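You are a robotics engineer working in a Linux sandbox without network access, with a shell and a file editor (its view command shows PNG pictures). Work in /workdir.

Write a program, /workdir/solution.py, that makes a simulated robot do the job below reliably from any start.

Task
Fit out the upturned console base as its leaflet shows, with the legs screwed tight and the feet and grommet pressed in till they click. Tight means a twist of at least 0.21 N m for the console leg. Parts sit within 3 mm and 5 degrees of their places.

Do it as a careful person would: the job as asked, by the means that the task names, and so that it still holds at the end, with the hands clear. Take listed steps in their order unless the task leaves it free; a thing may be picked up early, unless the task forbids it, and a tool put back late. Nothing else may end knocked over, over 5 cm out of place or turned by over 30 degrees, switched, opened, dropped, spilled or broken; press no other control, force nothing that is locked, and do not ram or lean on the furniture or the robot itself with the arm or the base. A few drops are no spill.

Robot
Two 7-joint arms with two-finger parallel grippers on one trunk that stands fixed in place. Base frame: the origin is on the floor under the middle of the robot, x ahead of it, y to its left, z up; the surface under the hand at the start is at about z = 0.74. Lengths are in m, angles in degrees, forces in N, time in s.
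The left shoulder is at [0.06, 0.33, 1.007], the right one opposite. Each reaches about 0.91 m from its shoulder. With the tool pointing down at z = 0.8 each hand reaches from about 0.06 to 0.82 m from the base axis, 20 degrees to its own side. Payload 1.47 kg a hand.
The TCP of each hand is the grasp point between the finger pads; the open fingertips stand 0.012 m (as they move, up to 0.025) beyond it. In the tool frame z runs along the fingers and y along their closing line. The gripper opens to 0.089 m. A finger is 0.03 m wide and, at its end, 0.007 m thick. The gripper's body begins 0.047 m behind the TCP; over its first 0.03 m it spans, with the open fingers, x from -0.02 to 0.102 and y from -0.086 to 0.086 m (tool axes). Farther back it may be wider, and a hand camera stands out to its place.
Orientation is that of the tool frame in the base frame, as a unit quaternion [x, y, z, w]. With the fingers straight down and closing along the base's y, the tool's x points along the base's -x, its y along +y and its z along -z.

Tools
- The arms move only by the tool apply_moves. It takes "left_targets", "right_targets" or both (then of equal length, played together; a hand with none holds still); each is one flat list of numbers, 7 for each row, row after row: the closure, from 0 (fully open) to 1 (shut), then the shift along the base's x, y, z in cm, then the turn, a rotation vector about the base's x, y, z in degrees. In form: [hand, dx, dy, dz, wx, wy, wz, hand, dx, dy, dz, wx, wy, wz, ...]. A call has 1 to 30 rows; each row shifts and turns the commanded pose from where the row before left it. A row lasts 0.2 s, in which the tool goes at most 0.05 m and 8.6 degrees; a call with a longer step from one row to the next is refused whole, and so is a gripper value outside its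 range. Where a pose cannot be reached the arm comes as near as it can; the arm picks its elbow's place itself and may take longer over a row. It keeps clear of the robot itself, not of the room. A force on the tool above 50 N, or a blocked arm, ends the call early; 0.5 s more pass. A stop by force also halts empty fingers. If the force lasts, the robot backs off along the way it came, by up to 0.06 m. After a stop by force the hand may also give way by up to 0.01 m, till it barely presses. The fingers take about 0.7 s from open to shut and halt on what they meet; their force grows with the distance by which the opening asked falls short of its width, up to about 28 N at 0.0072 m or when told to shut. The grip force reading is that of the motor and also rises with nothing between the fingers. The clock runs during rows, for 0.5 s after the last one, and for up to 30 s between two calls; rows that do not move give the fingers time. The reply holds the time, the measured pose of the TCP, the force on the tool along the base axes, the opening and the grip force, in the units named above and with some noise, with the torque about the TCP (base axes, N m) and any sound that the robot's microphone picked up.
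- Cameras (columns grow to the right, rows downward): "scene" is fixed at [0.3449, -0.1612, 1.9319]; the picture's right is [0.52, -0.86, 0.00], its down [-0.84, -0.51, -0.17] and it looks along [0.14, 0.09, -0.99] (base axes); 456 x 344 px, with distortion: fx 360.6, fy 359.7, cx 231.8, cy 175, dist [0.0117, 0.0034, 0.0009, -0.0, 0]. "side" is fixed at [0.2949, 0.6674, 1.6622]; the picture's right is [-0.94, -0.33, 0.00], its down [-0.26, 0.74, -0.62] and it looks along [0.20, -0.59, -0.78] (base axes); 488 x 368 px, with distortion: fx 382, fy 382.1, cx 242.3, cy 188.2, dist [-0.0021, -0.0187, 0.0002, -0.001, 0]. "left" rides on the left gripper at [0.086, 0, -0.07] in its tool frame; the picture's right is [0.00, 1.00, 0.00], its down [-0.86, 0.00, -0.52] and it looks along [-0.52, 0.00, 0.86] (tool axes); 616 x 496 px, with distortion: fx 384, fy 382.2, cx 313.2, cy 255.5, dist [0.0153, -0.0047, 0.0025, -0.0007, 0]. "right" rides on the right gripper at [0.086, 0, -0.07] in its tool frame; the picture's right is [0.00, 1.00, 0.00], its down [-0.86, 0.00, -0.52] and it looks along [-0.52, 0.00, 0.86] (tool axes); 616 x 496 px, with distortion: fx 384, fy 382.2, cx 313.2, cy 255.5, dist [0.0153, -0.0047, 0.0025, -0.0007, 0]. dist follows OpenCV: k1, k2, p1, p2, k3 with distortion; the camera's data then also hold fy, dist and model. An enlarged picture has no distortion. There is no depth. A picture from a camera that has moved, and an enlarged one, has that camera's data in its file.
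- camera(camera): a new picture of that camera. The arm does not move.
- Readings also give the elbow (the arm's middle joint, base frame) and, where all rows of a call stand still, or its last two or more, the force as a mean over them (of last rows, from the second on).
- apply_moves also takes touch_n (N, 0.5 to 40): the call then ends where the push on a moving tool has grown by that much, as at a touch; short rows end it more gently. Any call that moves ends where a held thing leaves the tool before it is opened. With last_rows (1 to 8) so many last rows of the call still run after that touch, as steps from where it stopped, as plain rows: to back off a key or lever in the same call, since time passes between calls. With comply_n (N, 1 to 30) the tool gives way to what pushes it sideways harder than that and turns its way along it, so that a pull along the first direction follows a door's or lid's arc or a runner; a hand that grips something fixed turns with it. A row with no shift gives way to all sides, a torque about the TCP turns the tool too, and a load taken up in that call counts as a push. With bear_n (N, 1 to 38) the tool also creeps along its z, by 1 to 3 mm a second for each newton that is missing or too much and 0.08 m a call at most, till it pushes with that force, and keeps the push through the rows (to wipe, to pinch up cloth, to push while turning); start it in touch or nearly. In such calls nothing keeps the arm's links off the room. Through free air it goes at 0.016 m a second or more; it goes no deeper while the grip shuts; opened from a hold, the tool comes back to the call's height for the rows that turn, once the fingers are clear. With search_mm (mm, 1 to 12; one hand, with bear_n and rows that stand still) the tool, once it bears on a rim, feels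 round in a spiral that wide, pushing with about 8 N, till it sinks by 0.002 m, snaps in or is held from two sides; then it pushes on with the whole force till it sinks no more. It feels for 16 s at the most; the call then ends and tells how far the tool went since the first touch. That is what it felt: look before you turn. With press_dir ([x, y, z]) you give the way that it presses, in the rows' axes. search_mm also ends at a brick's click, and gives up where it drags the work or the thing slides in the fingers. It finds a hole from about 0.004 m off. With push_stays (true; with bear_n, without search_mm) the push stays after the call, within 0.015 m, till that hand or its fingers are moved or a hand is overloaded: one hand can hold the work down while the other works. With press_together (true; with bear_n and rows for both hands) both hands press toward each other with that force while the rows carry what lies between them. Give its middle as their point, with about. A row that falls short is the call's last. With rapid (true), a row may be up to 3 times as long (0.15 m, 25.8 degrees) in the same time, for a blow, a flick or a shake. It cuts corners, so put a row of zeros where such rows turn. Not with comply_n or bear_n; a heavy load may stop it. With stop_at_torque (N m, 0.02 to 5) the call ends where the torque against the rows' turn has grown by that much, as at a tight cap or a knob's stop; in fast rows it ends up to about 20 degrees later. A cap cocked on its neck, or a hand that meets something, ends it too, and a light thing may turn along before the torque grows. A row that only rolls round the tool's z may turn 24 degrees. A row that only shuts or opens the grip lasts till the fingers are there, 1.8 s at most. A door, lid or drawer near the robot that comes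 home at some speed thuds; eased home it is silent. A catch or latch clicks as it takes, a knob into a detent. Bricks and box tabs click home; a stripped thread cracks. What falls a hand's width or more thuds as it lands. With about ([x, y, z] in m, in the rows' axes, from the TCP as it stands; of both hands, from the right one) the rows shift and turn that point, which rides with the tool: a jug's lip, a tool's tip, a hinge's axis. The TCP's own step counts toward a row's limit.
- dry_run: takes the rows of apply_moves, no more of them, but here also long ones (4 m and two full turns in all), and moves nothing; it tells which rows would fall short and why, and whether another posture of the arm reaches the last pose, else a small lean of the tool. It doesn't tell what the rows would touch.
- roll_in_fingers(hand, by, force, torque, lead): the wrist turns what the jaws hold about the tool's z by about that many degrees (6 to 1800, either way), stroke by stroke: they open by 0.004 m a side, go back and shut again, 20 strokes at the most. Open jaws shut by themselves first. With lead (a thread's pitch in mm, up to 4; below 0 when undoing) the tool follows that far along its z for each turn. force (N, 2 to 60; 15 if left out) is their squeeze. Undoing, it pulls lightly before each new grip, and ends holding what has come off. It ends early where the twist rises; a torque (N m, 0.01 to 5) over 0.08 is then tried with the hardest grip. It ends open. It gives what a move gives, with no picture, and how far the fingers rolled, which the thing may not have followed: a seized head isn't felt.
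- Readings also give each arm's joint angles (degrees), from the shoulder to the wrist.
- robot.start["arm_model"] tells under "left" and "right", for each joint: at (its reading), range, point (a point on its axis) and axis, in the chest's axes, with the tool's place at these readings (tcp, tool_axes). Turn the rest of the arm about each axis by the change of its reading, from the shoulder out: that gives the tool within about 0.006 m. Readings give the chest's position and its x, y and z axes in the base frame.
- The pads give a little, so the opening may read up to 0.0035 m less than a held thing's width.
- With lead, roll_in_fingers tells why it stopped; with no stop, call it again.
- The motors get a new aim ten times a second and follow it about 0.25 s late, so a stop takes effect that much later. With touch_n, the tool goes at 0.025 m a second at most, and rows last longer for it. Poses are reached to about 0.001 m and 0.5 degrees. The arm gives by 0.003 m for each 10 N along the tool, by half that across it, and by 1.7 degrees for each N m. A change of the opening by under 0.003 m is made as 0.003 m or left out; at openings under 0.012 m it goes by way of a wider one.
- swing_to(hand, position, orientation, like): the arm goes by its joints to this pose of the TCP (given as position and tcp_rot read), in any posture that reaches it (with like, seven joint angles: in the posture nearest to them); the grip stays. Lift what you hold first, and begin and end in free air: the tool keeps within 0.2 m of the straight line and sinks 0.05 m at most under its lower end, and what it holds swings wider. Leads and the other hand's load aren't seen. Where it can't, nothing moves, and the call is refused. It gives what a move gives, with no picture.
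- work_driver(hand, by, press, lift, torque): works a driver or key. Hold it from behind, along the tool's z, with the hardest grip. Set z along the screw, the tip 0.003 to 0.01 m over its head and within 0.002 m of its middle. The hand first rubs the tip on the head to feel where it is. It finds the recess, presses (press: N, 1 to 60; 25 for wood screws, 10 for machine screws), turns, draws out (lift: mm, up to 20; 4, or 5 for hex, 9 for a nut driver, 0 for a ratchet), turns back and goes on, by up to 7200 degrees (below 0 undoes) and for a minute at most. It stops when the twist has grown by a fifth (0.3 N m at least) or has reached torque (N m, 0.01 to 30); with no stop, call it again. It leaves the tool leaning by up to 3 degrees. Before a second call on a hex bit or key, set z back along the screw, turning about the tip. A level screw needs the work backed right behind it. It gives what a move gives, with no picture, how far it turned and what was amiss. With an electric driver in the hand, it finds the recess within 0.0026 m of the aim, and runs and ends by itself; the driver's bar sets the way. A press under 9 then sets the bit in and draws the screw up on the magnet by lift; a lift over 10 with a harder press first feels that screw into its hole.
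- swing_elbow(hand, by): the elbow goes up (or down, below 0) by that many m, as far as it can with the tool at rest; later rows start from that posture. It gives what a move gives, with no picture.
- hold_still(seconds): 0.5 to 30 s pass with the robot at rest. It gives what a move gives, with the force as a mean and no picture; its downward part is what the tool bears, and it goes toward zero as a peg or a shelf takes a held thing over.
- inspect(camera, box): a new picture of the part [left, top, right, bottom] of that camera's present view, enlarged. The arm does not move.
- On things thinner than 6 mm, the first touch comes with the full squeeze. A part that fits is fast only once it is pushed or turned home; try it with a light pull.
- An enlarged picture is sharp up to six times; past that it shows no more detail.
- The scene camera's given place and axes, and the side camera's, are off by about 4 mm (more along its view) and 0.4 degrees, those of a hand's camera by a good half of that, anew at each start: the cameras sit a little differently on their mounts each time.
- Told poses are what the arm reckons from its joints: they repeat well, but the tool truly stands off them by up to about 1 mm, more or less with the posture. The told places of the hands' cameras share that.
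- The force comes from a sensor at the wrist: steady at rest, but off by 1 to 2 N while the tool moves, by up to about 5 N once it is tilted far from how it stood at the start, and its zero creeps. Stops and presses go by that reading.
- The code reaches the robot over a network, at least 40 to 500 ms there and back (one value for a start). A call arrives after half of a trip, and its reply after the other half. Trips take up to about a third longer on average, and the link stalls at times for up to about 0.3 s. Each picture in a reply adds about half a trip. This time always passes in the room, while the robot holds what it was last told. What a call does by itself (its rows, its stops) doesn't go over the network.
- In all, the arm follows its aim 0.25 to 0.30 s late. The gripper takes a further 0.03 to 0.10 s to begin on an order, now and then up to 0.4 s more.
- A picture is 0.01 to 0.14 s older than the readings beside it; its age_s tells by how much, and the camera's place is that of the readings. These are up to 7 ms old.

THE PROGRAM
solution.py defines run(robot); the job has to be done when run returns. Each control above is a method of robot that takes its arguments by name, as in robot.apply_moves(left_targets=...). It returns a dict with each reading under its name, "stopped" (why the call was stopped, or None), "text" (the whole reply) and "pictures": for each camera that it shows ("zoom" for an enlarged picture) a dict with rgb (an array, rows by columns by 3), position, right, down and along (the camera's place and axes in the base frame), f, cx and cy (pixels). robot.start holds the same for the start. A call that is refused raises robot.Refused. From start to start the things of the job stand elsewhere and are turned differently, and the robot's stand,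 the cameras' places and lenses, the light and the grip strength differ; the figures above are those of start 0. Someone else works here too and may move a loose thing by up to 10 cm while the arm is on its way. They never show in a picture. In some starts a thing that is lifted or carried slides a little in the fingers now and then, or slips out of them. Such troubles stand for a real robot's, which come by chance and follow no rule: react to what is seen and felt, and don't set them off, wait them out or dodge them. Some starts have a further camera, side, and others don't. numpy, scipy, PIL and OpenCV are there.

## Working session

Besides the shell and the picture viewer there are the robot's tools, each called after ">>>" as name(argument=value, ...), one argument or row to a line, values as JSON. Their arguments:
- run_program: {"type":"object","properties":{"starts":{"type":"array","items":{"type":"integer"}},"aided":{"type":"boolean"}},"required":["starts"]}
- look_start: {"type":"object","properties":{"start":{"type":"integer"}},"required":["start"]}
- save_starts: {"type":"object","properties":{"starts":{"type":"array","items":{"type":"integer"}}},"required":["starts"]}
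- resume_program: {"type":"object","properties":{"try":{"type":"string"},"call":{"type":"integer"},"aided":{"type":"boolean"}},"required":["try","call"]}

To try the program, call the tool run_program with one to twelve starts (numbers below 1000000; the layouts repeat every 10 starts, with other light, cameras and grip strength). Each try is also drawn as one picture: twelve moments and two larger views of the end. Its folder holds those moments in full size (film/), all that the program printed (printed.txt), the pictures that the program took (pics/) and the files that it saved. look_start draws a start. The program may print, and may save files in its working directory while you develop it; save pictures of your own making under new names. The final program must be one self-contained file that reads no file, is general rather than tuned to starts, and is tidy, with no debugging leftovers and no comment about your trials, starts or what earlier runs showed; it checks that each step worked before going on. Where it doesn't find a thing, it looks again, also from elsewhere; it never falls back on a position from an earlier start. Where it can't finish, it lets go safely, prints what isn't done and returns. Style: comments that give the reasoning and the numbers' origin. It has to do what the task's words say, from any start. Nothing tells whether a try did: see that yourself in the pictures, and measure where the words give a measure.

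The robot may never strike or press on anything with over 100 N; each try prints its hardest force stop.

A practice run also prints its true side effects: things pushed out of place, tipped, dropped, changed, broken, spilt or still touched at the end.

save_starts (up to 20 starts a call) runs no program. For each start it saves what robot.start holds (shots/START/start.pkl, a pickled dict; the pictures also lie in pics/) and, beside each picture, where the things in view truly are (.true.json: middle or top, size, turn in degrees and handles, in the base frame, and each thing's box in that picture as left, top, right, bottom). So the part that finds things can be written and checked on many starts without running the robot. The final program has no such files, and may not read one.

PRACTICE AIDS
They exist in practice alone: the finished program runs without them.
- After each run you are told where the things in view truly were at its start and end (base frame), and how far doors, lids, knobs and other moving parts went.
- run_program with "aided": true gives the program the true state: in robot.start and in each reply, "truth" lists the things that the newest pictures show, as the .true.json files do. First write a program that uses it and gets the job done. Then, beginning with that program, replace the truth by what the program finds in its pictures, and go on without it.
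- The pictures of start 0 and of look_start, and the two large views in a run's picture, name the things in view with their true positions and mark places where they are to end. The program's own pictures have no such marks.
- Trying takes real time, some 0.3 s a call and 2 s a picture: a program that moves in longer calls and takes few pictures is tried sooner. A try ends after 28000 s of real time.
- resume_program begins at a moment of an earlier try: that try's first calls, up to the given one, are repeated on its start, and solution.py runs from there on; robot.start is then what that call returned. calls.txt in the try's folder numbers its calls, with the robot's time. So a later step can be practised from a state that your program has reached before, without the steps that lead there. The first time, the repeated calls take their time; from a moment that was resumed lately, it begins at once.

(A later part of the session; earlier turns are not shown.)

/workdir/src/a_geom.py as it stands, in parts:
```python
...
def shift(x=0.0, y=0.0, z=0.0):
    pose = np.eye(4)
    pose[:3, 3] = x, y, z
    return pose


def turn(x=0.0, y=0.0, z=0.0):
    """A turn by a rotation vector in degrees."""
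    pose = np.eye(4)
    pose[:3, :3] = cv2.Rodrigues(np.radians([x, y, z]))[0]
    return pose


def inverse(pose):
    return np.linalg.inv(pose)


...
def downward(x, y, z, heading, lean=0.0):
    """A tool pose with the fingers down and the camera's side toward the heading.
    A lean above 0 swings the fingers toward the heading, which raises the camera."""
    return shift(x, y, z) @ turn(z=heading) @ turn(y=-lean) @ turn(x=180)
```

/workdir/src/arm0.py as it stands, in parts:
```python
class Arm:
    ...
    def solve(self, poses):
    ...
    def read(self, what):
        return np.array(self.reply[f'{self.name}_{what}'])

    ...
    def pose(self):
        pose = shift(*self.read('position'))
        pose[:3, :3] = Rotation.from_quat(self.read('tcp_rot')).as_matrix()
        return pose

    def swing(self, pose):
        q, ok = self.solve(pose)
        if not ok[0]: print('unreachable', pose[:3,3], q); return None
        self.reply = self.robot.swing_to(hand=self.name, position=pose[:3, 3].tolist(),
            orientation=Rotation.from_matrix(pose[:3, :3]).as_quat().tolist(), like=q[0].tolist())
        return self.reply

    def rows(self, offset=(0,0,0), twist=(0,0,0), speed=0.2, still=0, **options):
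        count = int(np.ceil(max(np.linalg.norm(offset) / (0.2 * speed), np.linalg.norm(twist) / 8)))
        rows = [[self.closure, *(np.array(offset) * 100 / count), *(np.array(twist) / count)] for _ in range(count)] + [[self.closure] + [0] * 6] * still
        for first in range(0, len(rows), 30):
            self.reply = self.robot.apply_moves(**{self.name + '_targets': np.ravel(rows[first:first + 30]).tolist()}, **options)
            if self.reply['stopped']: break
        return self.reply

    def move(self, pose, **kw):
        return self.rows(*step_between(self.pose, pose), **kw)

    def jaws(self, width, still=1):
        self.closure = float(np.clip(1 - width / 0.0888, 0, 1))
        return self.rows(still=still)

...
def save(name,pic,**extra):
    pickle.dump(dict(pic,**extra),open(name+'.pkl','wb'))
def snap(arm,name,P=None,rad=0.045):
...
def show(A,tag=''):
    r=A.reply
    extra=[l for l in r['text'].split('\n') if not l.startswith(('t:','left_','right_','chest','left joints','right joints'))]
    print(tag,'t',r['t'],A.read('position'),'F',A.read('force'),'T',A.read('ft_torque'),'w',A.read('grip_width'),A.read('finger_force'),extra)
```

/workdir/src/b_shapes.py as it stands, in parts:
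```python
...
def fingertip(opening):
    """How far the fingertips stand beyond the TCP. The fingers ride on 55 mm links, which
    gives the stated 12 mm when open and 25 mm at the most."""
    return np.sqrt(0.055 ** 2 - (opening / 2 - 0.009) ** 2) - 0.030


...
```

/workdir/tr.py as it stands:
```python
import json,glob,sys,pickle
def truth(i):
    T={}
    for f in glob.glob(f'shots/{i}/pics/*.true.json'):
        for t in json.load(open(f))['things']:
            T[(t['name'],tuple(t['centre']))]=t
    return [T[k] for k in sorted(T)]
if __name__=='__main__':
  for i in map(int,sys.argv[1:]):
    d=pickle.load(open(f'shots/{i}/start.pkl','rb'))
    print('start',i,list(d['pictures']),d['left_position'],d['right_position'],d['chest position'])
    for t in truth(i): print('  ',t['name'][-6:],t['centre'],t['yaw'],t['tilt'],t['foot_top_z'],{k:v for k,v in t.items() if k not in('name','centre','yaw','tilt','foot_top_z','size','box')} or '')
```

View /workdir/v/sv6.png

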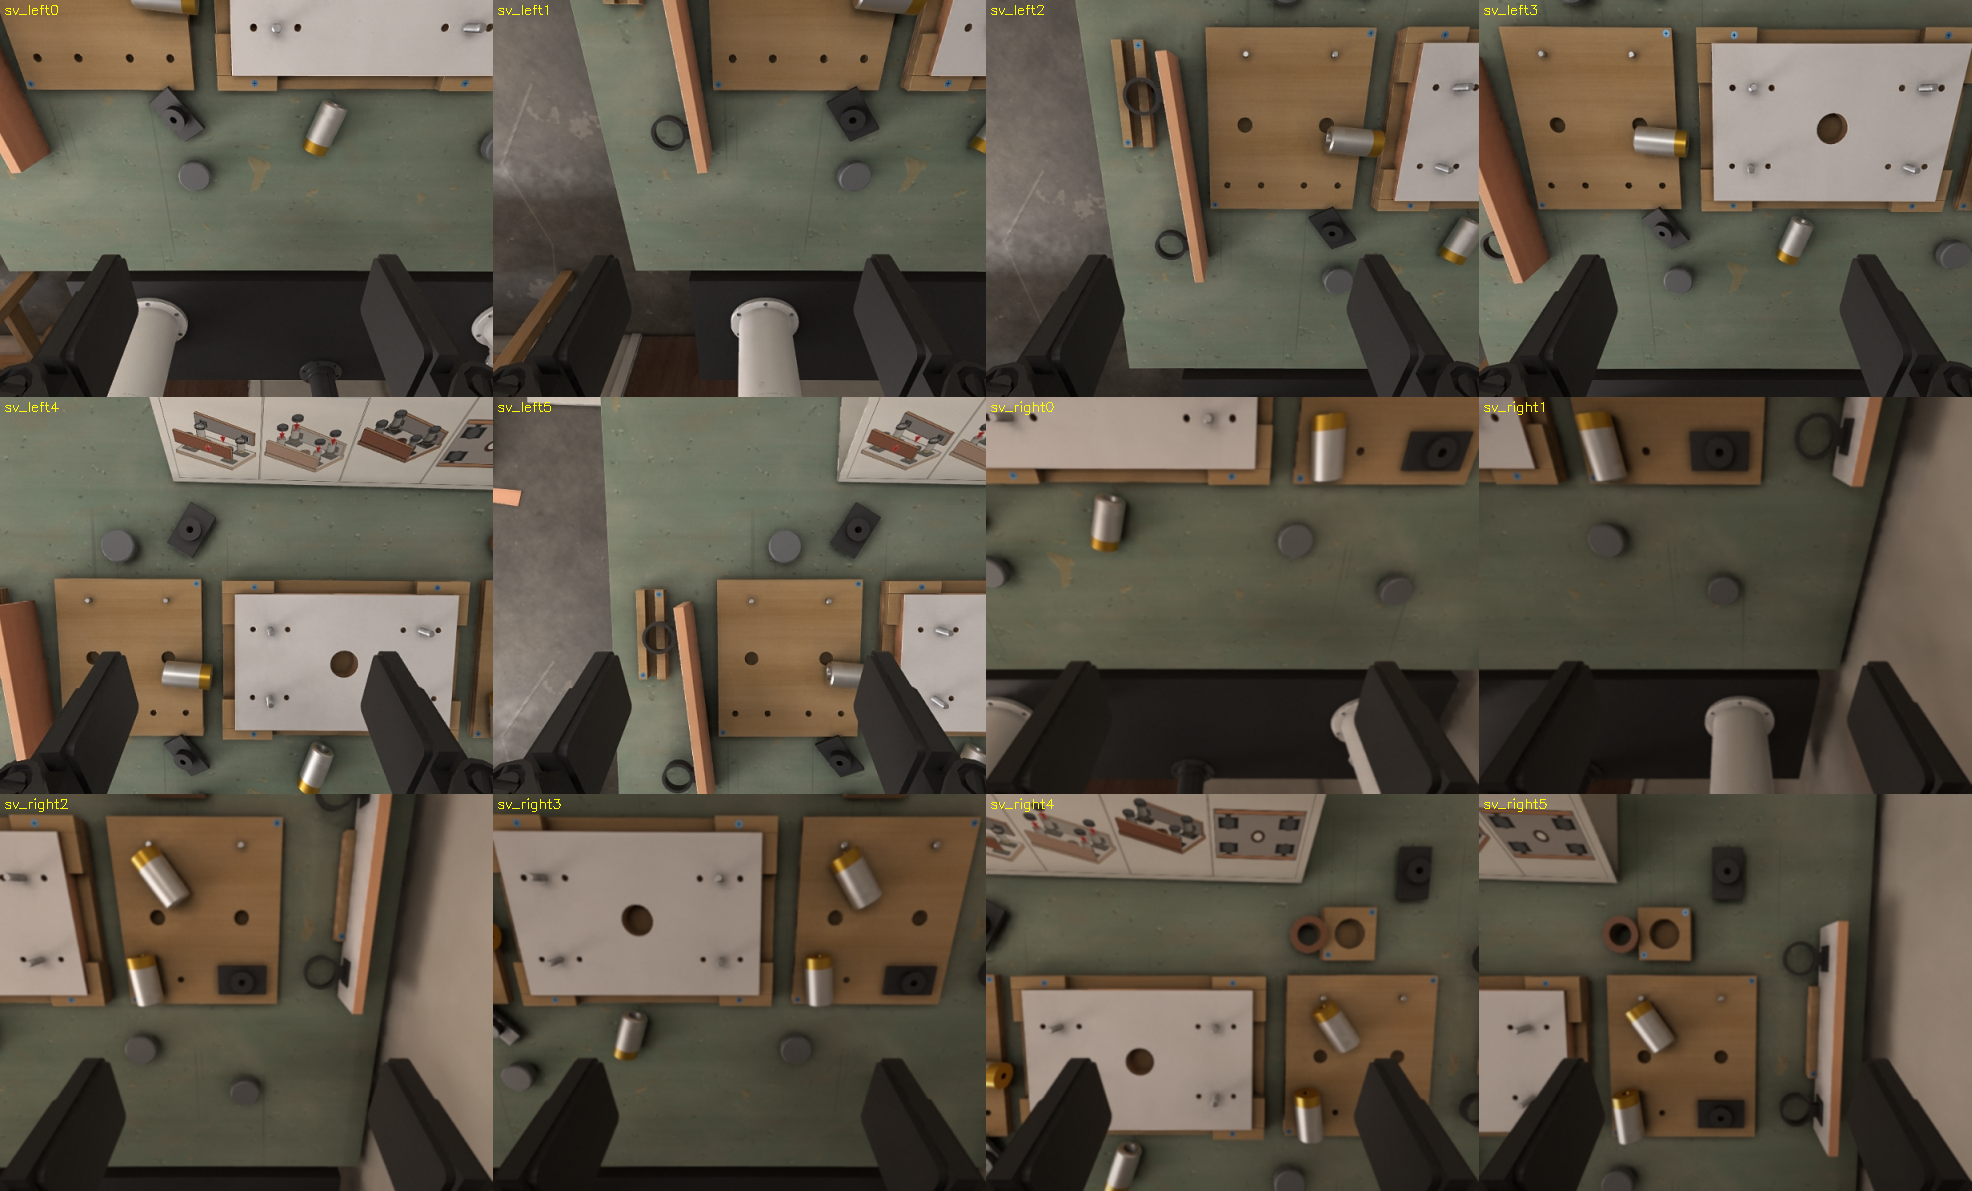

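View /workdir/start0/pics/000_side.png

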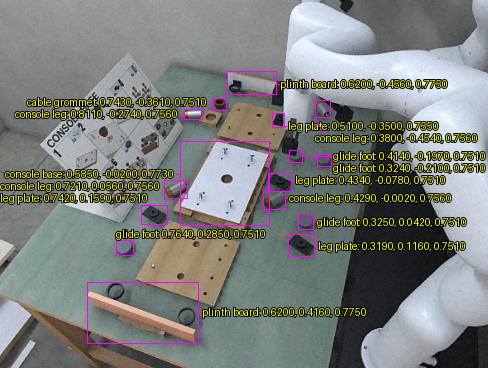

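```bash
cd /workdir; python3 - <<'E'
from tr import truth
for i in range(10):
    T=truth(i)
    print(i,' | '.join(f"{t['name'].split()[-1][:5]} {t['centre'][0]*1000:.0f},{t['centre'][1]*1000:.0f},{t['centre'][2]*1000-740:.0f} y{t['yaw']:.0f} t{t['tilt']:.0f}" if t['name'].split()[-1] in('plate','leg','board') else f"{t['name'].split()[-1][:4]} {t['centre'][0]*1000:.0f},{t['centre'][1]*1000:.0f},{t['centre'][2]*1000-740:.0f}" for t in T))
print(truth(0)[0])
E
```

```text
0 grom 743,-361,11 | base 585,-20,33 | leg 380,-454,16 y41 t90 | leg 429,-2,16 y-127 t90 | leg 721,56,16 y-125 t90 | leg 811,-274,16 y-156 t90 | foot 324,-210,11 | foot 325,42,11 | foot 414,-197,11 | foot 764,285,11 | plate 319,116,11 y-22 t0 | plate 434,-78,11 y-14 t0 | plate 510,-350,15 y-90 t0 | plate 742,159,11 y166 t0 | board 620,-456,35 y0 t0 | board 620,416,35 y180 t0
1 grom 745,-380,14 | base 585,-120,33 | leg 440,9,16 y-82 t90 | leg 611,-408,28 y-26 t90 | leg 613,249,28 y-172 t90 | leg 768,-140,16 y117 t90 | foot 380,-247,11 | foot 391,86,11 | foot 452,-398,11 | foot 735,96,11 | plate 348,201,11 y55 t0 | plate 408,-114,11 y36 t0 | plate 762,-243,11 y132 t0 | plate 877,-390,11 y136 t0 | board 620,-556,35 y0 t0 | board 620,316,35 y180 t0
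2 grom 772,-308,11 | base 585,-120,33 | leg 618,-369,28 y-153 t90 | leg 719,48,16 y71 t90 | leg 745,-482,16 y16 t90 | leg 786,109,16 y9 t90 | foot 358,160,11 | foot 397,-64,11 | foot 587,-450,13 | foot 763,-161,11 | plate 371,295,11 y-149 t0 | plate 404,-231,11 y87 t0 | plate 442,-467,10 y19 t22 | plate 719,205,13 y-178 t6 | board 620,-556,35 y0 t0 | board 620,316,35 y180 t0
3 grom 774,-79,11 | base 585,-20,33 | leg 415,-332,16 y80 t90 | leg 661,262,28 y-119 t90 | leg 736,-199,16 y128 t90 | leg 760,251,16 y-166 t90 | foot 371,9,11 | foot 587,210,13 | foot 746,163,11 | foot 805,-353,11 | plate 351,117,11 y32 t0 | plate 403,248,11 y-150 t0 | plate 454,-205,11 y31 t24 | plate 510,-350,15 y-90 t0 | board 620,-456,35 y0 t0 | board 620,416,35 y180 t0
4 grom 740,-60,11 | base 585,-20,33 | leg 431,-243,16 y-108 t90 | leg 605,231,28 y-9 t90 | leg 622,-199,28 y-84 t90 | leg 661,245,28 y80 t90 | foot 405,-97,11 | foot 405,28,11 | foot 749,68,11 | foot 803,-339,11 | plate 348,-338,11 y2 t0 | plate 453,181,10 y98 t22 | plate 458,302,12 y63 t21 | plate 510,-350,15 y-90 t0 | board 620,-456,35 y0 t0 | board 620,416,35 y180 t0
5 grom 731,-150,11 | base 585,-20,33 | leg 567,-313,28 y-156 t90 | leg 763,255,16 y-110 t90 | leg 781,144,16 y90 t90 | leg 833,-299,16 y138 t90 | foot 397,14,11 | foot 417,267,11 | foot 587,210,13 | foot 814,-409,11 | plate 324,-187,11 y146 t0 | plate 346,216,11 y98 t0 | plate 418,-73,11 y98 t0 | plate 456,-214,11 y94 t0 | board 620,-456,35 y0 t0 | board 620,416,35 y180 t0
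6 grom 743,-179,12 | base 585,30,33 | leg 433,61,16 y-19 t90 | leg 514,-183,28 y-173 t90 | leg 569,231,28 y-95 t90 | leg 630,-213,28 y-145 t90 | foot 342,-303,11 | foot 369,223,11 | foot 412,-163,11 | foot 735,317,11 | plate 447,238,11 y38 t22 | plate 510,-300,15 y-90 t0 | plate 756,227,11 y149 t0 | plate 819,-308,11 y180 t0 | board 526,457,31 y6 t0 | board 620,-406,35 y0 t0
7 grom 756,127,11 | base 585,-20,33 | leg 427,-334,16 y153 t90 | leg 527,233,28 y152 t90 | leg 623,-266,28 y120 t90 | leg 730,316,16 y2 t90 | foot 555,156,13 | foot 587,310,13 | foot 783,-378,11 | foot 840,-268,11 | plate 417,-196,11 y40 t0 | plate 436,303,11 y-43 t0 | plate 440,34,11 y125 t0 | plate 510,-250,15 y-90 t0 | board 620,-456,35 y0 t0 | board 620,416,35 y180 t0
8 grom 796,-356,11 | base 585,-20,33 | leg 513,-330,28 y120 t90 | leg 534,262,28 y129 t90 | leg 562,-278,28 y171 t90 | leg 640,252,28 y93 t90 | foot 338,-277,11 | foot 394,-2,11 | foot 424,-485,11 | foot 819,245,11 | plate 320,134,11 y73 t0 | plate 393,-151,11 y-163 t0 | plate 747,183,11 y-178 t0 | plate 752,-38,11 y65 t0 | board 686,-460,31 y-173 t0 | board 725,397,31 y-164 t0
9 grom 814,-299,11 | base 585,-20,33 | leg 413,-196,16 y-76 t90 | leg 574,-268,28 y-49 t90 | leg 577,275,28 y36 t90 | leg 744,-9,16 y-51 t90 | foot 335,-184,11 | foot 385,-37,11 | foot 387,186,11 | foot 761,266,11 | plate 338,53,11 y-32 t0 | plate 366,-367,11 y-54 t0 | plate 740,102,11 y70 t0 | plate 755,-190,11 y10 t0 | board 620,-456,35 y0 t0 | board 620,416,35 y180 t0
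{'name': 'cable grommet', 'centre': [0.743, -0.361, 0.751], 'size': [0.044, 0.044, 0.022], 'yaw': -119.0, 'tilt': 0, 'foot_top_z': [0.74, 0.762], 'box': [13, 361, 51, 391]}
```

```bash
cd /workdir; cat > t3.py <<'E'
def tr(r,name,near):
    T=[t for t in r.get('truth') or [] if t['name']==name]
    if not T: return None
    t=min(T,key=lambda t:np.linalg.norm(np.array(t['centre'][:2])-near[:2]));return {k:v for k,v in t.items() if k not in('box','size')}
def run(robot):
    L=Arm(robot,'left');R=Arm(robot,'right');A=R
    def sw(A,T):
        try: r=A.swing(T)
        except robot.Refused as e: print('refused',e);return
        if r and r['stopped']: print(T[:3,3],r['stopped'])
    def look(tag,name,near):
        r=robot.camera(camera=A.name);save(tag,r['pictures'][A.name],tool=A.pose,hand=A.name,truth=r.get('truth'),width=float(A.read('grip_width')))
        print('   TRUTH',tag,tr(r,name,np.array(near)))
    sw(L,downward(0.40,0.33,1.05,0));sw(R,downward(0.40,-0.33,1.05,0))
    def pick(x,y,tipz,w,head,pre,tag,name):
        A.jaws(pre);sw(A,downward(x,y,tipz+fingertip(w)+0.06,head));A.rows(still=1);look(tag+'pre',name,[x,y])
        A.move(downward(x,y,tipz+fingertip(w),head),speed=0.08);A.jaws(0);show(A,tag+' grip');A.rows([0,0,0.08],still=2);show(A,tag+' lifted');look(tag+'held',name,[x,y])
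    def put(x,y,tipz,w,head,tag,name,above,force):
        sw(A,downward(x,y,tipz+fingertip(w)+above+0.02,head));A.move(downward(x,y,tipz+fingertip(w)+above+0.004,head),speed=0.05);look(tag+'over',name,[x,y])
        print('goal z',tipz+fingertip(w))
        A.rows([0,0,-above-0.006],speed=0.01,touch_n=3);show(A,tag+' touch');look(tag+'touch',name,[x,y])
        A.rows(still=5,bear_n=force,search_mm=3);show(A,tag+' search');look(tag+'in',name,[x,y])
        A.jaws(w+0.012);A.rows([0,0,0.06],speed=0.08);look(tag+'done',name,[x,y])
    pick(0.731,-0.150,0.7535,0.044,0,0.07,'g','cable grommet')
    put(0.585,-0.02,0.7715,0.044,0,'g','cable grommet',0.012,30)
    pick(0.418,-0.073,0.7525,0.028,8,0.05,'p','leg plate')
    put(0.54,-0.115,0.7765,0.028,0,'p','leg plate',0.024,8)
    # leg
    a=-156;head=a
    leg=shift(0.567,-0.313,0.768)@turn(z=a)@turn(y=90)
    tool=downward(0.567,-0.313,0.768,head+180,40)@shift(z=-0.012)
    A.jaws(0.06);sw(A,tool@shift(z=-0.08));look('lpre','console leg',[0.567,-0.313]);A.move(tool,speed=0.08);A.jaws(0);show(A,'leg grip');A.rows([0,0,0.12],still=2);look('lheld','console leg',[0.567,-0.313])
    G=inverse(leg)@tool
    best=None
    for s in range(0,360,15):
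        T=shift(0.54,-0.02,0.802)@turn(z=s)@G
        q,ok=A.solve(T)
        if ok[0] and T[0,2]>0.3 and (best is None or abs(q[0,6])<best[0]): best=(abs(q[0,6]),T)
    T=best[1];print(best)
    sw(A,shift(z=0.08)@T);look('lup','console leg',[0.54,-0.02]);A.move(shift(z=0.004)@T,speed=0.08);A.rows([0,0,-0.012],speed=0.008,touch_n=2);show(A,'leg stand');A.jaws(0.06);A.move(A.pose@shift(z=-0.06));A.rows([0,0,0.06]);look('lstood','console leg',[0.54,-0.02])
    t=tr(robot.camera(camera='right'),'console leg',np.array([0.54,-0.02]))
    pick(*t['centre'][:2],0.805,0.032,0,0.06,'l2','console leg')
    sw(A,downward(0.54,-0.115,0.90,0));A.move(downward(0.54,-0.115,0.833+fingertip(0.032),0),speed=0.05)
    print('goal z',0.820+fingertip(0.032))
    A.rows([0,0,-0.015],speed=0.008,touch_n=3);show(A,'leg touch');look('ltouch','console leg',[0.54,-0.115])
    A.rows(still=5,bear_n=5);show(A,'leg bear');look('lbear','console leg',[0.54,-0.115])
    for k in range(6):
        A.reply=robot.roll_in_fingers(hand='right',by=360,force=20,torque=0.3,lead=1.5);show(A,'roll');look(f'lroll{k}','console leg',[0.54,-0.115])
        if k==0: print(A.reply.keys())
        if A.reply['stopped']: break
    A.closure=0.4;A.rows([0,0,0.06]);look('ldone','console leg',[0.54,-0.115])
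    pick(0.397,0.014,0.7505,0.042,0,0.07,'f','glide foot');A.rows([0,0,0.06])
    put(0.54,-0.115,0.8465,0.042,0,'f','glide foot',0.009,30)
E
cat src/a_geom.py src/b_shapes.py src/arm0.py t3.py > solution.py
```

```text
(no output)
```

>>> run_program(
  starts=[5],
  aided=true,
)

```text
start 5: the program ran to its end; ended at 258 s after 99 calls; force stops 0; side effects: none; picture: runs/007_start5/film.png
truly, at the start (base frame, m): leg plate middle [0.418, -0.073, 0.751], turned 98.0 degrees; leg plate middle [0.324, -0.187, 0.751], turned 146.0 degrees; leg plate middle [0.346, 0.216, 0.751], turned 98.0 degrees; leg plate middle [0.456, -0.214, 0.751], turned 94.0 degrees; plinth board middle [0.62, 0.416, 0.775], turned 180.0 degrees; plinth board middle [0.62, -0.456, 0.775], turned 0.0 degrees; console leg middle [0.763, 0.255, 0.756], turned -110.0 degrees; glide foot middle [0.587, 0.21, 0.753], turned -90.0 degrees; console leg middle [0.567, -0.313, 0.768], turned -156.0 degrees; glide foot middle [0.397, 0.014, 0.751], turned -70.0 degrees; console leg middle [0.781, 0.144, 0.756], turned 90.0 degrees; glide foot middle [0.417, 0.267, 0.751], turned -66.0 degrees; console leg middle [0.833, -0.299, 0.756], turned 138.0 degrees; glide foot middle [0.814, -0.409, 0.751], turned -154.0 degrees; cable grommet middle [0.731, -0.15, 0.751], turned -66.0 degrees; console base middle [0.585, -0.02, 0.773], turned -90.0 degrees
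truly, at the end (base frame, m): leg plate middle [0.54, -0.115, 0.773], turned 90.0 degrees; leg plate middle [0.324, -0.187, 0.751], turned 146.0 degrees; leg plate middle [0.346, 0.216, 0.751], turned 98.0 degrees; leg plate middle [0.456, -0.214, 0.751], turned 94.0 degrees; plinth board middle [0.62, 0.416, 0.775], turned 180.0 degrees; plinth board middle [0.62, -0.456, 0.775], turned 0.0 degrees; console leg middle [0.763, 0.255, 0.756], turned -110.0 degrees; glide foot middle [0.587, 0.21, 0.753], turned -90.0 degrees; console leg middle [0.54, -0.115, 0.814], turned -132.0 degrees; glide foot middle [0.54, -0.115, 0.845], turned -71.0 degrees; console leg middle [0.781, 0.144, 0.756], turned 90.0 degrees; glide foot middle [0.417, 0.267, 0.751], turned -66.0 degrees; console leg middle [0.833, -0.299, 0.756], turned 138.0 degrees; glide foot middle [0.814, -0.409, 0.751], turned -154.0 degrees; cable grommet middle [0.584, -0.02, 0.769], turned -67.0 degrees; console base middle [0.585, -0.02, 0.773], turned -90.0 degrees
.5404 -0.1152  0.8452] F [-0.1  0.   0.1] T [-0.01  0.01  0.  ] w 0.0481 0.0 ['fingers rolled: 360.0', 'strokes: 4']
   TRUTH lroll2 {'name': 'console leg', 'centre': [0.54, -0.115, 0.815], 'yaw': -131.0, 'tilt': 0, 'foot_top_z': [0.785, 0.845]}
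roll t 222.8 [ 0.5406 -0.1155  0.8439] F [-0.1  0.2  0.2] T [-0.02  0.    0.  ] w 0.0481 0.0 ['fingers rolled: 360.0', 'strokes: 4']
   TRUTH lroll3 {'name': 'console leg', 'centre': [0.54, -0.115, 0.814], 'yaw': -130.0, 'tilt': 0, 'foot_top_z': [0.784, 0.844]}
roll t 234.8 [ 0.5403 -0.1153  0.8442] F [0.  0.3 0.2] T [-0.03  0.    0.  ] w 0.0481 0.1 ['fingers rolled: 1.0', 'strokes: 2', 'stopped: the twist at the wrist rose to the torque asked for']
   TRUTH lroll4 {'name': 'console leg', 'centre': [0.54, -0.115, 0.814], 'yaw': -132.0, 'tilt': 0, 'foot_top_z': [0.784, 0.844]}
   TRUTH ldone {'name': 'console leg', 'centre': [0.54, -0.115, 0.814], 'yaw': -132.0, 'tilt': 0, 'foot_top_z': [0.784, 0.844]}
   TRUTH fpre {'name': 'glide foot', 'centre': [0.397, 0.014, 0.751], 'yaw': -70.0, 'tilt': 0, 'foot_top_z': [0.74, 0.762]}
f grip t 243.0 [0.397  0.0135 0.7744] F [-0.2  0.   0.2] T [ 0.   -0.02  0.  ] w 0.0421 27.7 []
f lifted t 244.5 [0.397  0.0136 0.8544] F [0.  0.3 0. ] T [-0.03  0.02 -0.01] w 0.0421 28.1 []
   TRUTH fheld {'name': 'glide foot', 'centre': [0.398, 0.013, 0.831], 'yaw': -70.0, 'tilt': 0, 'foot_top_z': [0.82, 0.842]}
   TRUTH fover {'name': 'glide foot', 'centre': [0.541, -0.116, 0.86], 'yaw': -70.0, 'tilt': 0, 'foot_top_z': [0.848, 0.871]}
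goal z 0.8701749476012786
f touch t 251.5 [ 0.5404 -0.1163  0.8774] F [-0.4  0.4  0.1] T [-0.03 -0.01  0.  ] w 0.0421 27.9 ["stopped in row 5 (right hand): the force on the tool changed by as much as was asked; the commanded pose now lies on the row's line, as far along as the tool got"]
   TRUTH ftouch {'name': 'glide foot', 'centre': [0.541, -0.116, 0.854], 'yaw': -70.0, 'tilt': 0, 'foot_top_z': [0.843, 0.865]}
f search t 254.9 [ 0.5387 -0.1156  0.8685] F [-0.7  0.7  1.4] T [0.02 0.04 0.  ] w 0.0421 27.8 ['the right tool went since the first touch: [-0.0018, 0.0, -0.0088]', 'heard: snap', 'stopped in row 5 (right hand): it sank and bears again, or is held from two sides; the commanded pose is now the measured one']
   TRUTH fin {'name': 'glide foot', 'centre': [0.54, -0.115, 0.845], 'yaw': -71.0, 'tilt': 0, 'foot_top_z': [0.834, 0.856]}
   TRUTH fdone {'name': 'glide foot', 'centre': [0.54, -0.115, 0.845], 'yaw': -71.0, 'tilt': 0, 'foot_top_z': [0.834, 0.856]}
```

```bash
cd /workdir; cut -c1-330 runs/007_start5/printed.txt | head -60; ls runs/007_start5
```

```text
   TRUTH gpre {'name': 'cable grommet', 'centre': [0.731, -0.15, 0.751], 'yaw': -66.0, 'tilt': 0, 'foot_top_z': [0.74, 0.762]}
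g grip t 15.2 [ 0.7305 -0.15    0.7768] F [-0.2  0.   0.3] T [ 0.   -0.04  0.  ] w 0.0407 27.9 []
g lifted t 16.8 [ 0.7301 -0.1499  0.8568] F [-0.4  0.  -0.2] T [ 0.01 -0.05  0.01] w 0.0407 27.9 []
   TRUTH gheld {'name': 'cable grommet', 'centre': [0.731, -0.15, 0.831], 'yaw': -66.0, 'tilt': 0, 'foot_top_z': [0.82, 0.842]}
   TRUTH gover {'name': 'cable grommet', 'centre': [0.587, -0.02, 0.786], 'yaw': -66.0, 'tilt': 0, 'foot_top_z': [0.775, 0.797]}
goal z 0.7949415568635495
g touch t 21.5 [ 0.5852 -0.0197  0.805 ] F [-0.2 -0.1  0.2] T [0.01 0.   0.  ] w 0.0407 28.0 ["stopped in row 6 (right hand): the force on the tool changed by as much as was asked; the commanded pose now lies on the row's line, as far along as the tool got"]
   TRUTH gtouch {'name': 'cable grommet', 'centre': [0.586, -0.02, 0.779], 'yaw': -66.0, 'tilt': 0, 'foot_top_z': [0.768, 0.79]}
g search t 39.6 [ 0.5835 -0.0208  0.7955] F [4.8 1.9 4.4] T [ 0.13 -0.14 -0.02] w 0.0407 28.4 ['the right tool went since the first touch: [-0.0016, -0.0006, 0.0005]']
   TRUTH gin {'name': 'cable grommet', 'centre': [0.584, -0.021, 0.77], 'yaw': -67.0, 'tilt': 1, 'foot_top_z': [0.758, 0.781]}
   TRUTH gdone {'name': 'cable grommet', 'centre': [0.584, -0.021, 0.769], 'yaw': -67.0, 'tilt': 0, 'foot_top_z': [0.758, 0.78]}
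   TRUTH ppre {'name': 'leg plate', 'centre': [0.418, -0.073, 0.751], 'yaw': 98.0, 'tilt': 0, 'foot_top_z': [0.74, 0.761]}
p grip t 49.4 [ 0.4183 -0.0724  0.7776] F [0.1 0.1 2.1] T [ 0.02  0.01 -0.01] w 0.0281 27.6 []
p lifted t 50.9 [ 0.4178 -0.0735  0.8573] F [-0.1 -0.1  0.1] T [0.02 0.   0.  ] w 0.0281 28.1 []
   TRUTH pheld {'name': 'leg plate', 'centre': [0.418, -0.073, 0.83], 'yaw': 98.0, 'tilt': 0, 'foot_top_z': [0.819, 0.841]}
   TRUTH pover {'name': 'leg plate', 'centre': [0.539, -0.114, 0.802], 'yaw': 90.0, 'tilt': 0, 'foot_top_z': [0.791, 0.813]}
goal z 0.8012722557505165
p touch t 55.1 [ 0.5397 -0.1133  0.8248] F [0.1 0.1 0.7] T [ 0.   -0.01  0.  ] w 0.0281 28.0 ["stopped in row 5 (right hand): the force on the tool changed by as much as was asked; the commanded pose now lies on the row's line, as far along as the tool got"]
   TRUTH ptouch {'name': 'leg plate', 'centre': [0.539, -0.114, 0.797], 'yaw': 90.0, 'tilt': 0, 'foot_top_z': [0.787, 0.808]}
p search t 62.0 [ 0.5401 -0.1155  0.8011] F [-0.1 -0.1  0.5] T [ 0.   -0.01  0.  ] w 0.0281 28.4 ['the right tool went since the first touch: [-0.0004, -0.0024, -0.0239]', 'stopped in row 5 (right hand): it sank and bears again, or is held from two sides; the commanded pose is now the measured one']
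   TRUTH pin {'name': 'leg plate', 'centre': [0.54, -0.116, 0.774], 'yaw': 90.0, 'tilt': 0, 'foot_top_z': [0.763, 0.784]}
   TRUTH pdone {'name': 'leg plate', 'centre': [0.54, -0.115, 0.773], 'yaw': 90.0, 'tilt': 0, 'foot_top_z': [0.763, 0.784]}
   TRUTH lpre {'name': 'console leg', 'centre': [0.567, -0.313, 0.768], 'yaw': -156.0, 'tilt': 90, 'foot_top_z': [0.752, 0.784]}
leg grip t 73.2 [ 0.5607 -0.3156  0.7817] F [-0.8  0.   9.1] T [0.02 0.22 0.02] w 0.032 27.7 []
   TRUTH lheld {'name': 'console leg', 'centre': [0.566, -0.313, 0.884], 'yaw': 112.0, 'tilt': 90, 'foot_top_z': [0.867, 0.9]}
(np.float64(23.881791714129058), array([[-0.4545, -0.7071,  0.5417,  0.5335],
       [-0.4545,  0.7071,  0.5417, -0.0265],
       [-0.766 ,  0.    , -0.6428,  0.8097],
       [ 0.    ,  0.    ,  0.    ,  1.    ]]))
refused it found no way there; nothing moved
   TRUTH lup {'name': 'console leg', 'centre': [0.781, 0.144, 0.756], 'yaw': 90.0, 'tilt': 90, 'foot_top_z': [0.74, 0.772]}
leg stand t 82.2 [ 0.5345 -0.0252  0.8088] F [ 0.5 -0.1  0.7] T [-0.02  0.13  0.04] w 0.032 28.1 ["stopped in row 6 (right hand): the force on the tool changed by as much as was asked; the commanded pose now lies on the row's line, as far along as the tool got"]
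   TRUTH lstood {'name': 'console leg', 'centre': [0.543, -0.017, 0.8], 'yaw': -132.0, 'tilt': 0, 'foot_top_z': [0.77, 0.83]}
   TRUTH l2pre {'name': 'console leg', 'centre': [0.543, -0.017, 0.8], 'yaw': -132.0, 'tilt': 0, 'foot_top_z': [0.77, 0.83]}
l2 grip t 94.0 [ 0.5424 -0.0167  0.8297] F [ 0.1 -0.2  0.2] T [-0.04  0.01  0.  ] w 0.032 27.8 []
l2 lifted t 95.5 [ 0.5424 -0.0171  0.9106] F [ 0.1  0.  -0.6] T [-0.01  0.02 -0.01] w 0.032 27.2 []
   TRUTH l2held {'name': 'console leg', 'centre': [0.542, -0.017, 0.881], 'yaw': -132.0, 'tilt': 0, 'foot_top_z': [0.851, 0.911]}
goal z 0.8445527267879434
leg touch t 100.9 [ 0.54   -0.1155  0.8486] F [ 0.  -0.1  0.3] T [-0.02  0.02 -0.01] w 0.032 27.6 ["stopped in row 9 (right hand): the force on the tool changed by as much as was asked; the commanded pose now lies on the row's line, as far along as the tool got"]
   TRUTH ltouch {'name': 'console leg', 'centre': [0.54, -0.115, 0.819], 'yaw': -132.0, 'tilt': 0, 'foot_top_z': [0.789, 0.849]}
leg bear t 102.8 [ 0.54   -0.1155  0.8486] F [-1.9 -0.8  3.9] T [-0.06  0.06 -0.02] w 0.032 28.2 []
   TRUTH lbear {'name': 'console leg', 'centre': [0.54, -0.115, 0.819], 'yaw': -132.0, 'tilt': 0, 'foot_top_z': [0.789, 0.849]}
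roll t 132.0 [ 0.5402 -0.1152  0.8476] F [0.  0.  0.1] T [0.   0.01 0.  ] w 0.0481 0.0 ['fingers rolled: 360.0', 'strokes: 4']
   TRUTH lroll0 {'name': 'console leg', 'centre': [0.54, -0.115, 0.818], 'yaw': -131.0, 'tilt': 0, 'foot_top_z': [0.788, 0.848]}
dict_keys(['stopped', 'text', 't', 'left_position', 'left_tcp_rot', 'left_force', 'left_mean force', 'left_ft_torque', 'left_grip_width', 'left_finger_force', 'left_joint angles', 'left_elbow', 'right_position', 'right_tcp_rot', 'right_force', 'right_mean force', 'right_ft_torque', 'right_grip_width', 'right_finger_force', 'righ
roll t 162.9 [ 0.5407 -0.1153  0.8466] F [-0.1  0.2  0.1] T [-0.02 -0.01  0.  ] w 0.0481 0.0 ['fingers rolled: 360.0', 'strokes: 4']
   TRUTH lroll1 {'name': 'console leg', 'centre': [0.54, -0.115, 0.816], 'yaw': -131.0, 'tilt': 0, 'foot_top_z': [0.786, 0.846]}
roll t 193.7 [ 0.5404 -0.1152  0.8452] F [-0.1  0.   0.1] T [-0.01  0.01  0.  ] w 0.0481 0.0 ['fingers rolled: 360.0', 'strokes: 4']
   TRUTH lroll2 {'name': 'console leg', 'centre': [0.54, -0.115, 0.815], 'yaw': -131.0, 'tilt': 0, 'foot_top_z': [0.785, 0.845]}
roll t 222.8 [ 0.5406 -0.1155  0.8439] F [-0.1  0.2  0.2] T [-0.02  0.    0.  ] w 0.0481 0.0 ['fingers rolled: 360.0', 'strokes: 4']
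   TRUTH lroll3 {'name': 'console leg', 'centre': [0.54, -0.115, 0.814], 'yaw': -130.0, 'tilt': 0, 'foot_top_z': [0.784, 0.844]}
roll t 234.8 [ 0.5403 -0.1153  0.8442] F [0.  0.3 0.2] T [-0.03  0.    0.  ] w 0.0481 0.1 ['fingers rolled: 1.0', 'strokes: 2', 'stopped: the twist at the wrist rose to the torque asked for']
   TRUTH lroll4 {'name': 'console leg', 'centre': [0.54, -0.115, 0.814], 'yaw': -132.0, 'tilt': 0, 'foot_top_z': [0.784, 0.844]}
   TRUTH ldone {'name': 'console leg', 'centre': [0.54, -0.115, 0.814], 'yaw': -132.0, 'tilt': 0, 'foot_top_z': [0.784, 0.844]}
   TRUTH fpre {'name': 'glide foot', 'centre': [0.397, 0.014, 0.751], 'yaw': -70.0, 'tilt': 0, 'foot_top_z': [0.74, 0.762]}
f grip t 243.0 [0.397  0.0135 0.7744] F [-0.2  0.   0.2] T [ 0.   -0.02  0.  ] w 0.0421 27.7 []
f lifted t 244.5 [0.397  0.0136 0.8544] F [0.  0.3 0. ] T [-0.03  0.02 -0.01] w 0.0421 28.1 []
   TRUTH fheld {'name': 'glide foot', 'centre': [0.398, 0.013, 0.831], 'yaw': -70.0, 'tilt': 0, 'foot_top_z': [0.82, 0.842]}
   TRUTH fover {'name': 'glide foot', 'centre': [0.541, -0.116, 0.86], 'yaw': -70.0, 'tilt': 0, 'foot_top_z': [0.848, 0.871]}
goal z 0.8701749476012786
calls.txt
fdone.pkl
fheld.pkl
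film
film.png
fin.pkl
fover.pkl
fpre.pkl
ftouch.pkl
gdone.pkl
gheld.pkl
gin.pkl
gover.pkl
gpre.pkl
gtouch.pkl
l2held.pkl
l2pre.pkl
lbear.pkl
ldone.pkl
lheld.pkl
lpre.pkl
lroll0.pkl
lroll1.pkl
lroll2.pkl
lroll3.pkl
lroll4.pkl
lstood.pkl
ltouch.pkl
lup.pkl
pdone.pkl
pheld.pkl
pics
pin.pkl
pover.pkl
ppre.pkl
printed.txt
ptouch.pkl
solution.py
```

View /workdir/runs/007_start5/film.png

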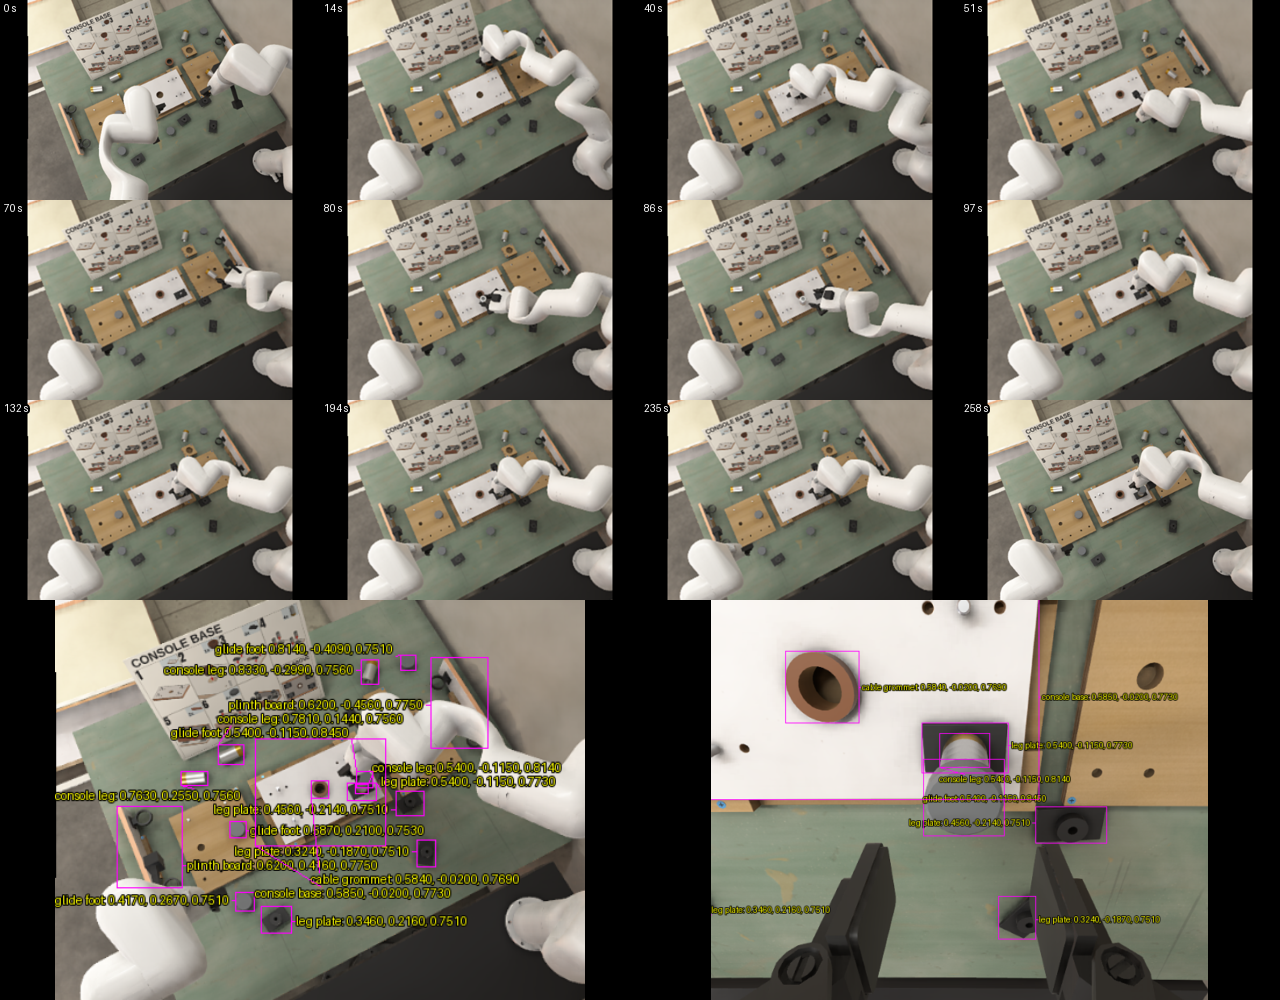

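```bash
cd /workdir; cut -c1-150 runs/007_start5/calls.txt | head -24; cat > t4.py <<'E'
def tr(r,name,near):
    T=[t for t in r.get('truth') or [] if t['name']==name]
    if not T: return None
    t=min(T,key=lambda t:np.linalg.norm(np.array(t['centre'][:2])-near[:2]));return {k:v for k,v in t.items() if k not in('box','size')}
def run(robot):
    L=Arm(robot,'left');R=Arm(robot,'right');A=R;A.closure=1.0
    def look(tag,name,near):
        r=robot.camera(camera=A.name)
        print('   TRUTH',tag,tr(r,name,np.array(near)))
    for f in (3,6,10,15,20,25,30,38):
        A.rows(still=8,bear_n=f);show(A,f'bear{f}');print(A.read('mean force'));look('','cable grommet',[0.585,-0.02])
    A.rows([0,0,0.003],speed=0.005,touch_n=3);show(A,'pull');look('','cable grommet',[0.585,-0.02])
E
cat src/a_geom.py src/b_shapes.py src/arm0.py t4.py > solution.py
```

```text
1 3.8 s swing_to
2 7.6 s swing_to
3 8.6 s apply_moves
4 11.1 s swing_to
5 11.9 s apply_moves
6 12.1 s camera
7 13.9 s apply_moves
8 15.2 s apply_moves
9 16.8 s apply_moves
10 16.9 s camera
11 18.5 s swing_to
12 19.6 s apply_moves
13 19.7 s camera
14 21.5 s apply_moves
15 21.6 s camera
16 39.6 s apply_moves
17 39.7 s camera
18 41.2 s apply_moves
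19 42.7 s apply_moves
20 42.8 s camera
21 43.9 s apply_moves
22 45.6 s swing_to
23 46.5 s apply_moves
24 46.6 s camera
```

>>> resume_program(
  try="007_start5",
  call=15,
  aided=true,
)

```text
start 5: the program ran to its end; ended at 42 s after 18 calls; force stops 0; side effects: pl base is still touched; pl grommet is still touched; picture: runs/008_start5/film.png
truly, at the start (base frame, m): leg plate middle [0.418, -0.073, 0.751], turned 98.0 degrees; leg plate middle [0.324, -0.187, 0.751], turned 146.0 degrees; leg plate middle [0.346, 0.216, 0.751], turned 98.0 degrees; leg plate middle [0.456, -0.214, 0.751], turned 94.0 degrees; plinth board middle [0.62, 0.416, 0.775], turned 180.0 degrees; plinth board middle [0.62, -0.456, 0.775], turned 0.0 degrees; console leg middle [0.763, 0.255, 0.756], turned -110.0 degrees; glide foot middle [0.587, 0.21, 0.753], turned -90.0 degrees; console leg middle [0.567, -0.313, 0.768], turned -156.0 degrees; glide foot middle [0.397, 0.014, 0.751], turned -70.0 degrees; console leg middle [0.781, 0.144, 0.756], turned 90.0 degrees; glide foot middle [0.417, 0.267, 0.751], turned -66.0 degrees; console leg middle [0.833, -0.299, 0.756], turned 138.0 degrees; glide foot middle [0.814, -0.409, 0.751], turned -154.0 degrees; cable grommet middle [0.731, -0.15, 0.751], turned -66.0 degrees; console base middle [0.585, -0.02, 0.773], turned -90.0 degrees
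truly, at the end (base frame, m): leg plate middle [0.418, -0.073, 0.751], turned 98.0 degrees; leg plate middle [0.324, -0.187, 0.751], turned 146.0 degrees; leg plate middle [0.346, 0.216, 0.751], turned 98.0 degrees; leg plate middle [0.456, -0.214, 0.751], turned 94.0 degrees; plinth board middle [0.62, 0.416, 0.775], turned 180.0 degrees; plinth board middle [0.62, -0.456, 0.775], turned 0.0 degrees; console leg middle [0.763, 0.255, 0.756], turned -110.0 degrees; glide foot middle [0.587, 0.21, 0.753], turned -90.0 degrees; console leg middle [0.567, -0.313, 0.768], turned -156.0 degrees; glide foot middle [0.397, 0.014, 0.751], turned -70.0 degrees; console leg middle [0.781, 0.144, 0.756], turned 90.0 degrees; glide foot middle [0.417, 0.267, 0.751], turned -66.0 degrees; console leg middle [0.833, -0.299, 0.756], turned 138.0 degrees; glide foot middle [0.814, -0.409, 0.751], turned -154.0 degrees; cable grommet middle [0.586, -0.02, 0.769], turned -66.0 degrees; console base middle [0.585, -0.02, 0.773], turned -90.0 degrees
bear3 t 24.0 [ 0.585  -0.0205  0.795 ] F [-1.2 -0.4  2.8] T [-0.04  0.   -0.03] w 0.0407 27.5 []
[-0.35 -0.01  0.54]
   TRUTH  {'name': 'cable grommet', 'centre': [0.586, -0.02, 0.769], 'yaw': -66.0, 'tilt': 0, 'foot_top_z': [0.758, 0.78]}
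bear6 t 26.4 [ 0.585  -0.0205  0.795 ] F [-2.7 -1.2  5.7] T [-0.08  0.03 -0.01] w 0.0407 28.6 []
[-2.51 -1.15  5.4 ]
   TRUTH  {'name': 'cable grommet', 'centre': [0.586, -0.02, 0.769], 'yaw': -66.0, 'tilt': 0, 'foot_top_z': [0.758, 0.78]}
bear10 t 28.8 [ 0.585  -0.0205  0.795 ] F [-5.4 -2.9 10.8] T [-0.1   0.09 -0.02] w 0.0407 28.0 []
[-4.83 -2.58  9.71]
   TRUTH  {'name': 'cable grommet', 'centre': [0.586, -0.02, 0.769], 'yaw': -66.0, 'tilt': 0, 'foot_top_z': [0.758, 0.78]}
bear15 t 31.3 [ 0.585  -0.0205  0.795 ] F [-7.1 -4.  14.1] T [-0.13  0.14 -0.01] w 0.0407 27.7 []
[-7.24 -4.06 14.28]
   TRUTH  {'name': 'cable grommet', 'centre': [0.586, -0.02, 0.769], 'yaw': -66.0, 'tilt': 0, 'foot_top_z': [0.758, 0.78]}
bear20 t 33.7 [ 0.5852 -0.0203  0.795 ] F [-10.6  -6.2  20.5] T [-0.17  0.24 -0.01] w 0.0407 27.8 []
[-9.98 -5.74 19.56]
   TRUTH  {'name': 'cable grommet', 'centre': [0.586, -0.02, 0.769], 'yaw': -66.0, 'tilt': 0, 'foot_top_z': [0.758, 0.78]}
bear25 t 36.1 [ 0.5853 -0.0203  0.795 ] F [-12.5  -7.2  23.9] T [-0.2   0.29 -0.03] w 0.0407 27.9 []
[-12.58  -7.32  24.29]
   TRUTH  {'name': 'cable grommet', 'centre': [0.586, -0.02, 0.769], 'yaw': -66.0, 'tilt': 0, 'foot_top_z': [0.758, 0.78]}
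bear30 t 38.5 [ 0.5853 -0.0202  0.7949] F [-15.   -8.9  28.9] T [-0.23  0.36 -0.02] w 0.0407 28.1 []
[-15.27  -8.97  29.35]
   TRUTH  {'name': 'cable grommet', 'centre': [0.586, -0.02, 0.769], 'yaw': -66.0, 'tilt': 0, 'foot_top_z': [0.758, 0.78]}
bear38 t 41.0 [ 0.5853 -0.0202  0.7949] F [-20.3 -12.   38.8] T [-0.33  0.5  -0.02] w 0.0407 28.2 []
[-19.52 -11.56  37.27]
   TRUTH  {'name': 'cable grommet', 'centre': [0.586, -0.02, 0.769], 'yaw': -66.0, 'tilt': 0, 'foot_top_z': [0.758, 0.78]}
pull t 42.2 [ 0.5851 -0.0204  0.7951] F [0.  0.  0.3] T [0. 0. 0.] w 0.0407 28.1 ["stopped in row 2 (right hand): the force on the tool changed by as much as was asked; the commanded pose now lies on the row's line, as far along as the tool got"]
   TRUTH  {'name': 'cable grommet', 'centre': [0.586, -0.02, 0.769], 'yaw': -66.0, 'tilt': 0, 'foot_top_z': [0.758, 0.78]}
```

```bash
cd /workdir; cat > t4.py <<'E'
def tr(r,name,near):
    T=[t for t in r.get('truth') or [] if t['name']==name]
    if not T: return None
    t=min(T,key=lambda t:np.linalg.norm(np.array(t['centre'][:2])-near[:2]));return {k:v for k,v in t.items() if k not in('box','size','name')}
def run(robot):
    L=Arm(robot,'left');R=Arm(robot,'right');A=R;A.closure=1.0
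    def look():
        r=robot.camera(camera=A.name)
        print('   TRUTH',tr(r,'cable grommet',np.array([0.585,-0.02])))
    A.rows(still=8,bear_n=3);print(A.reply['text']);look()
    A.rows([0,0,0.006],speed=0.003,touch_n=8);show(A,'pull');look()
    A.rows(still=8,bear_n=3);show(A,'bear');look()
    A.jaws(0.06);A.rows([0,0,0.03],speed=0.05);look();A.jaws(0.029);A.rows([0,0,-0.025],speed=0.01,touch_n=3);show(A,'touch')
    for f in (5,10,20,30):
        A.rows(still=8,bear_n=f);show(A,f'bear{f}');look()
    A.rows([0,0,0.03],speed=0.05);look()
    A.jaws(0.0888);A.swing(downward(0.56,-0.03,0.86,20,-20));snap(A,'g',[0.585,-0.02,0.775],0.03)
E
cat src/a_geom.py src/b_shapes.py src/arm0.py t4.py > solution.py
```

```text
(no output)
```

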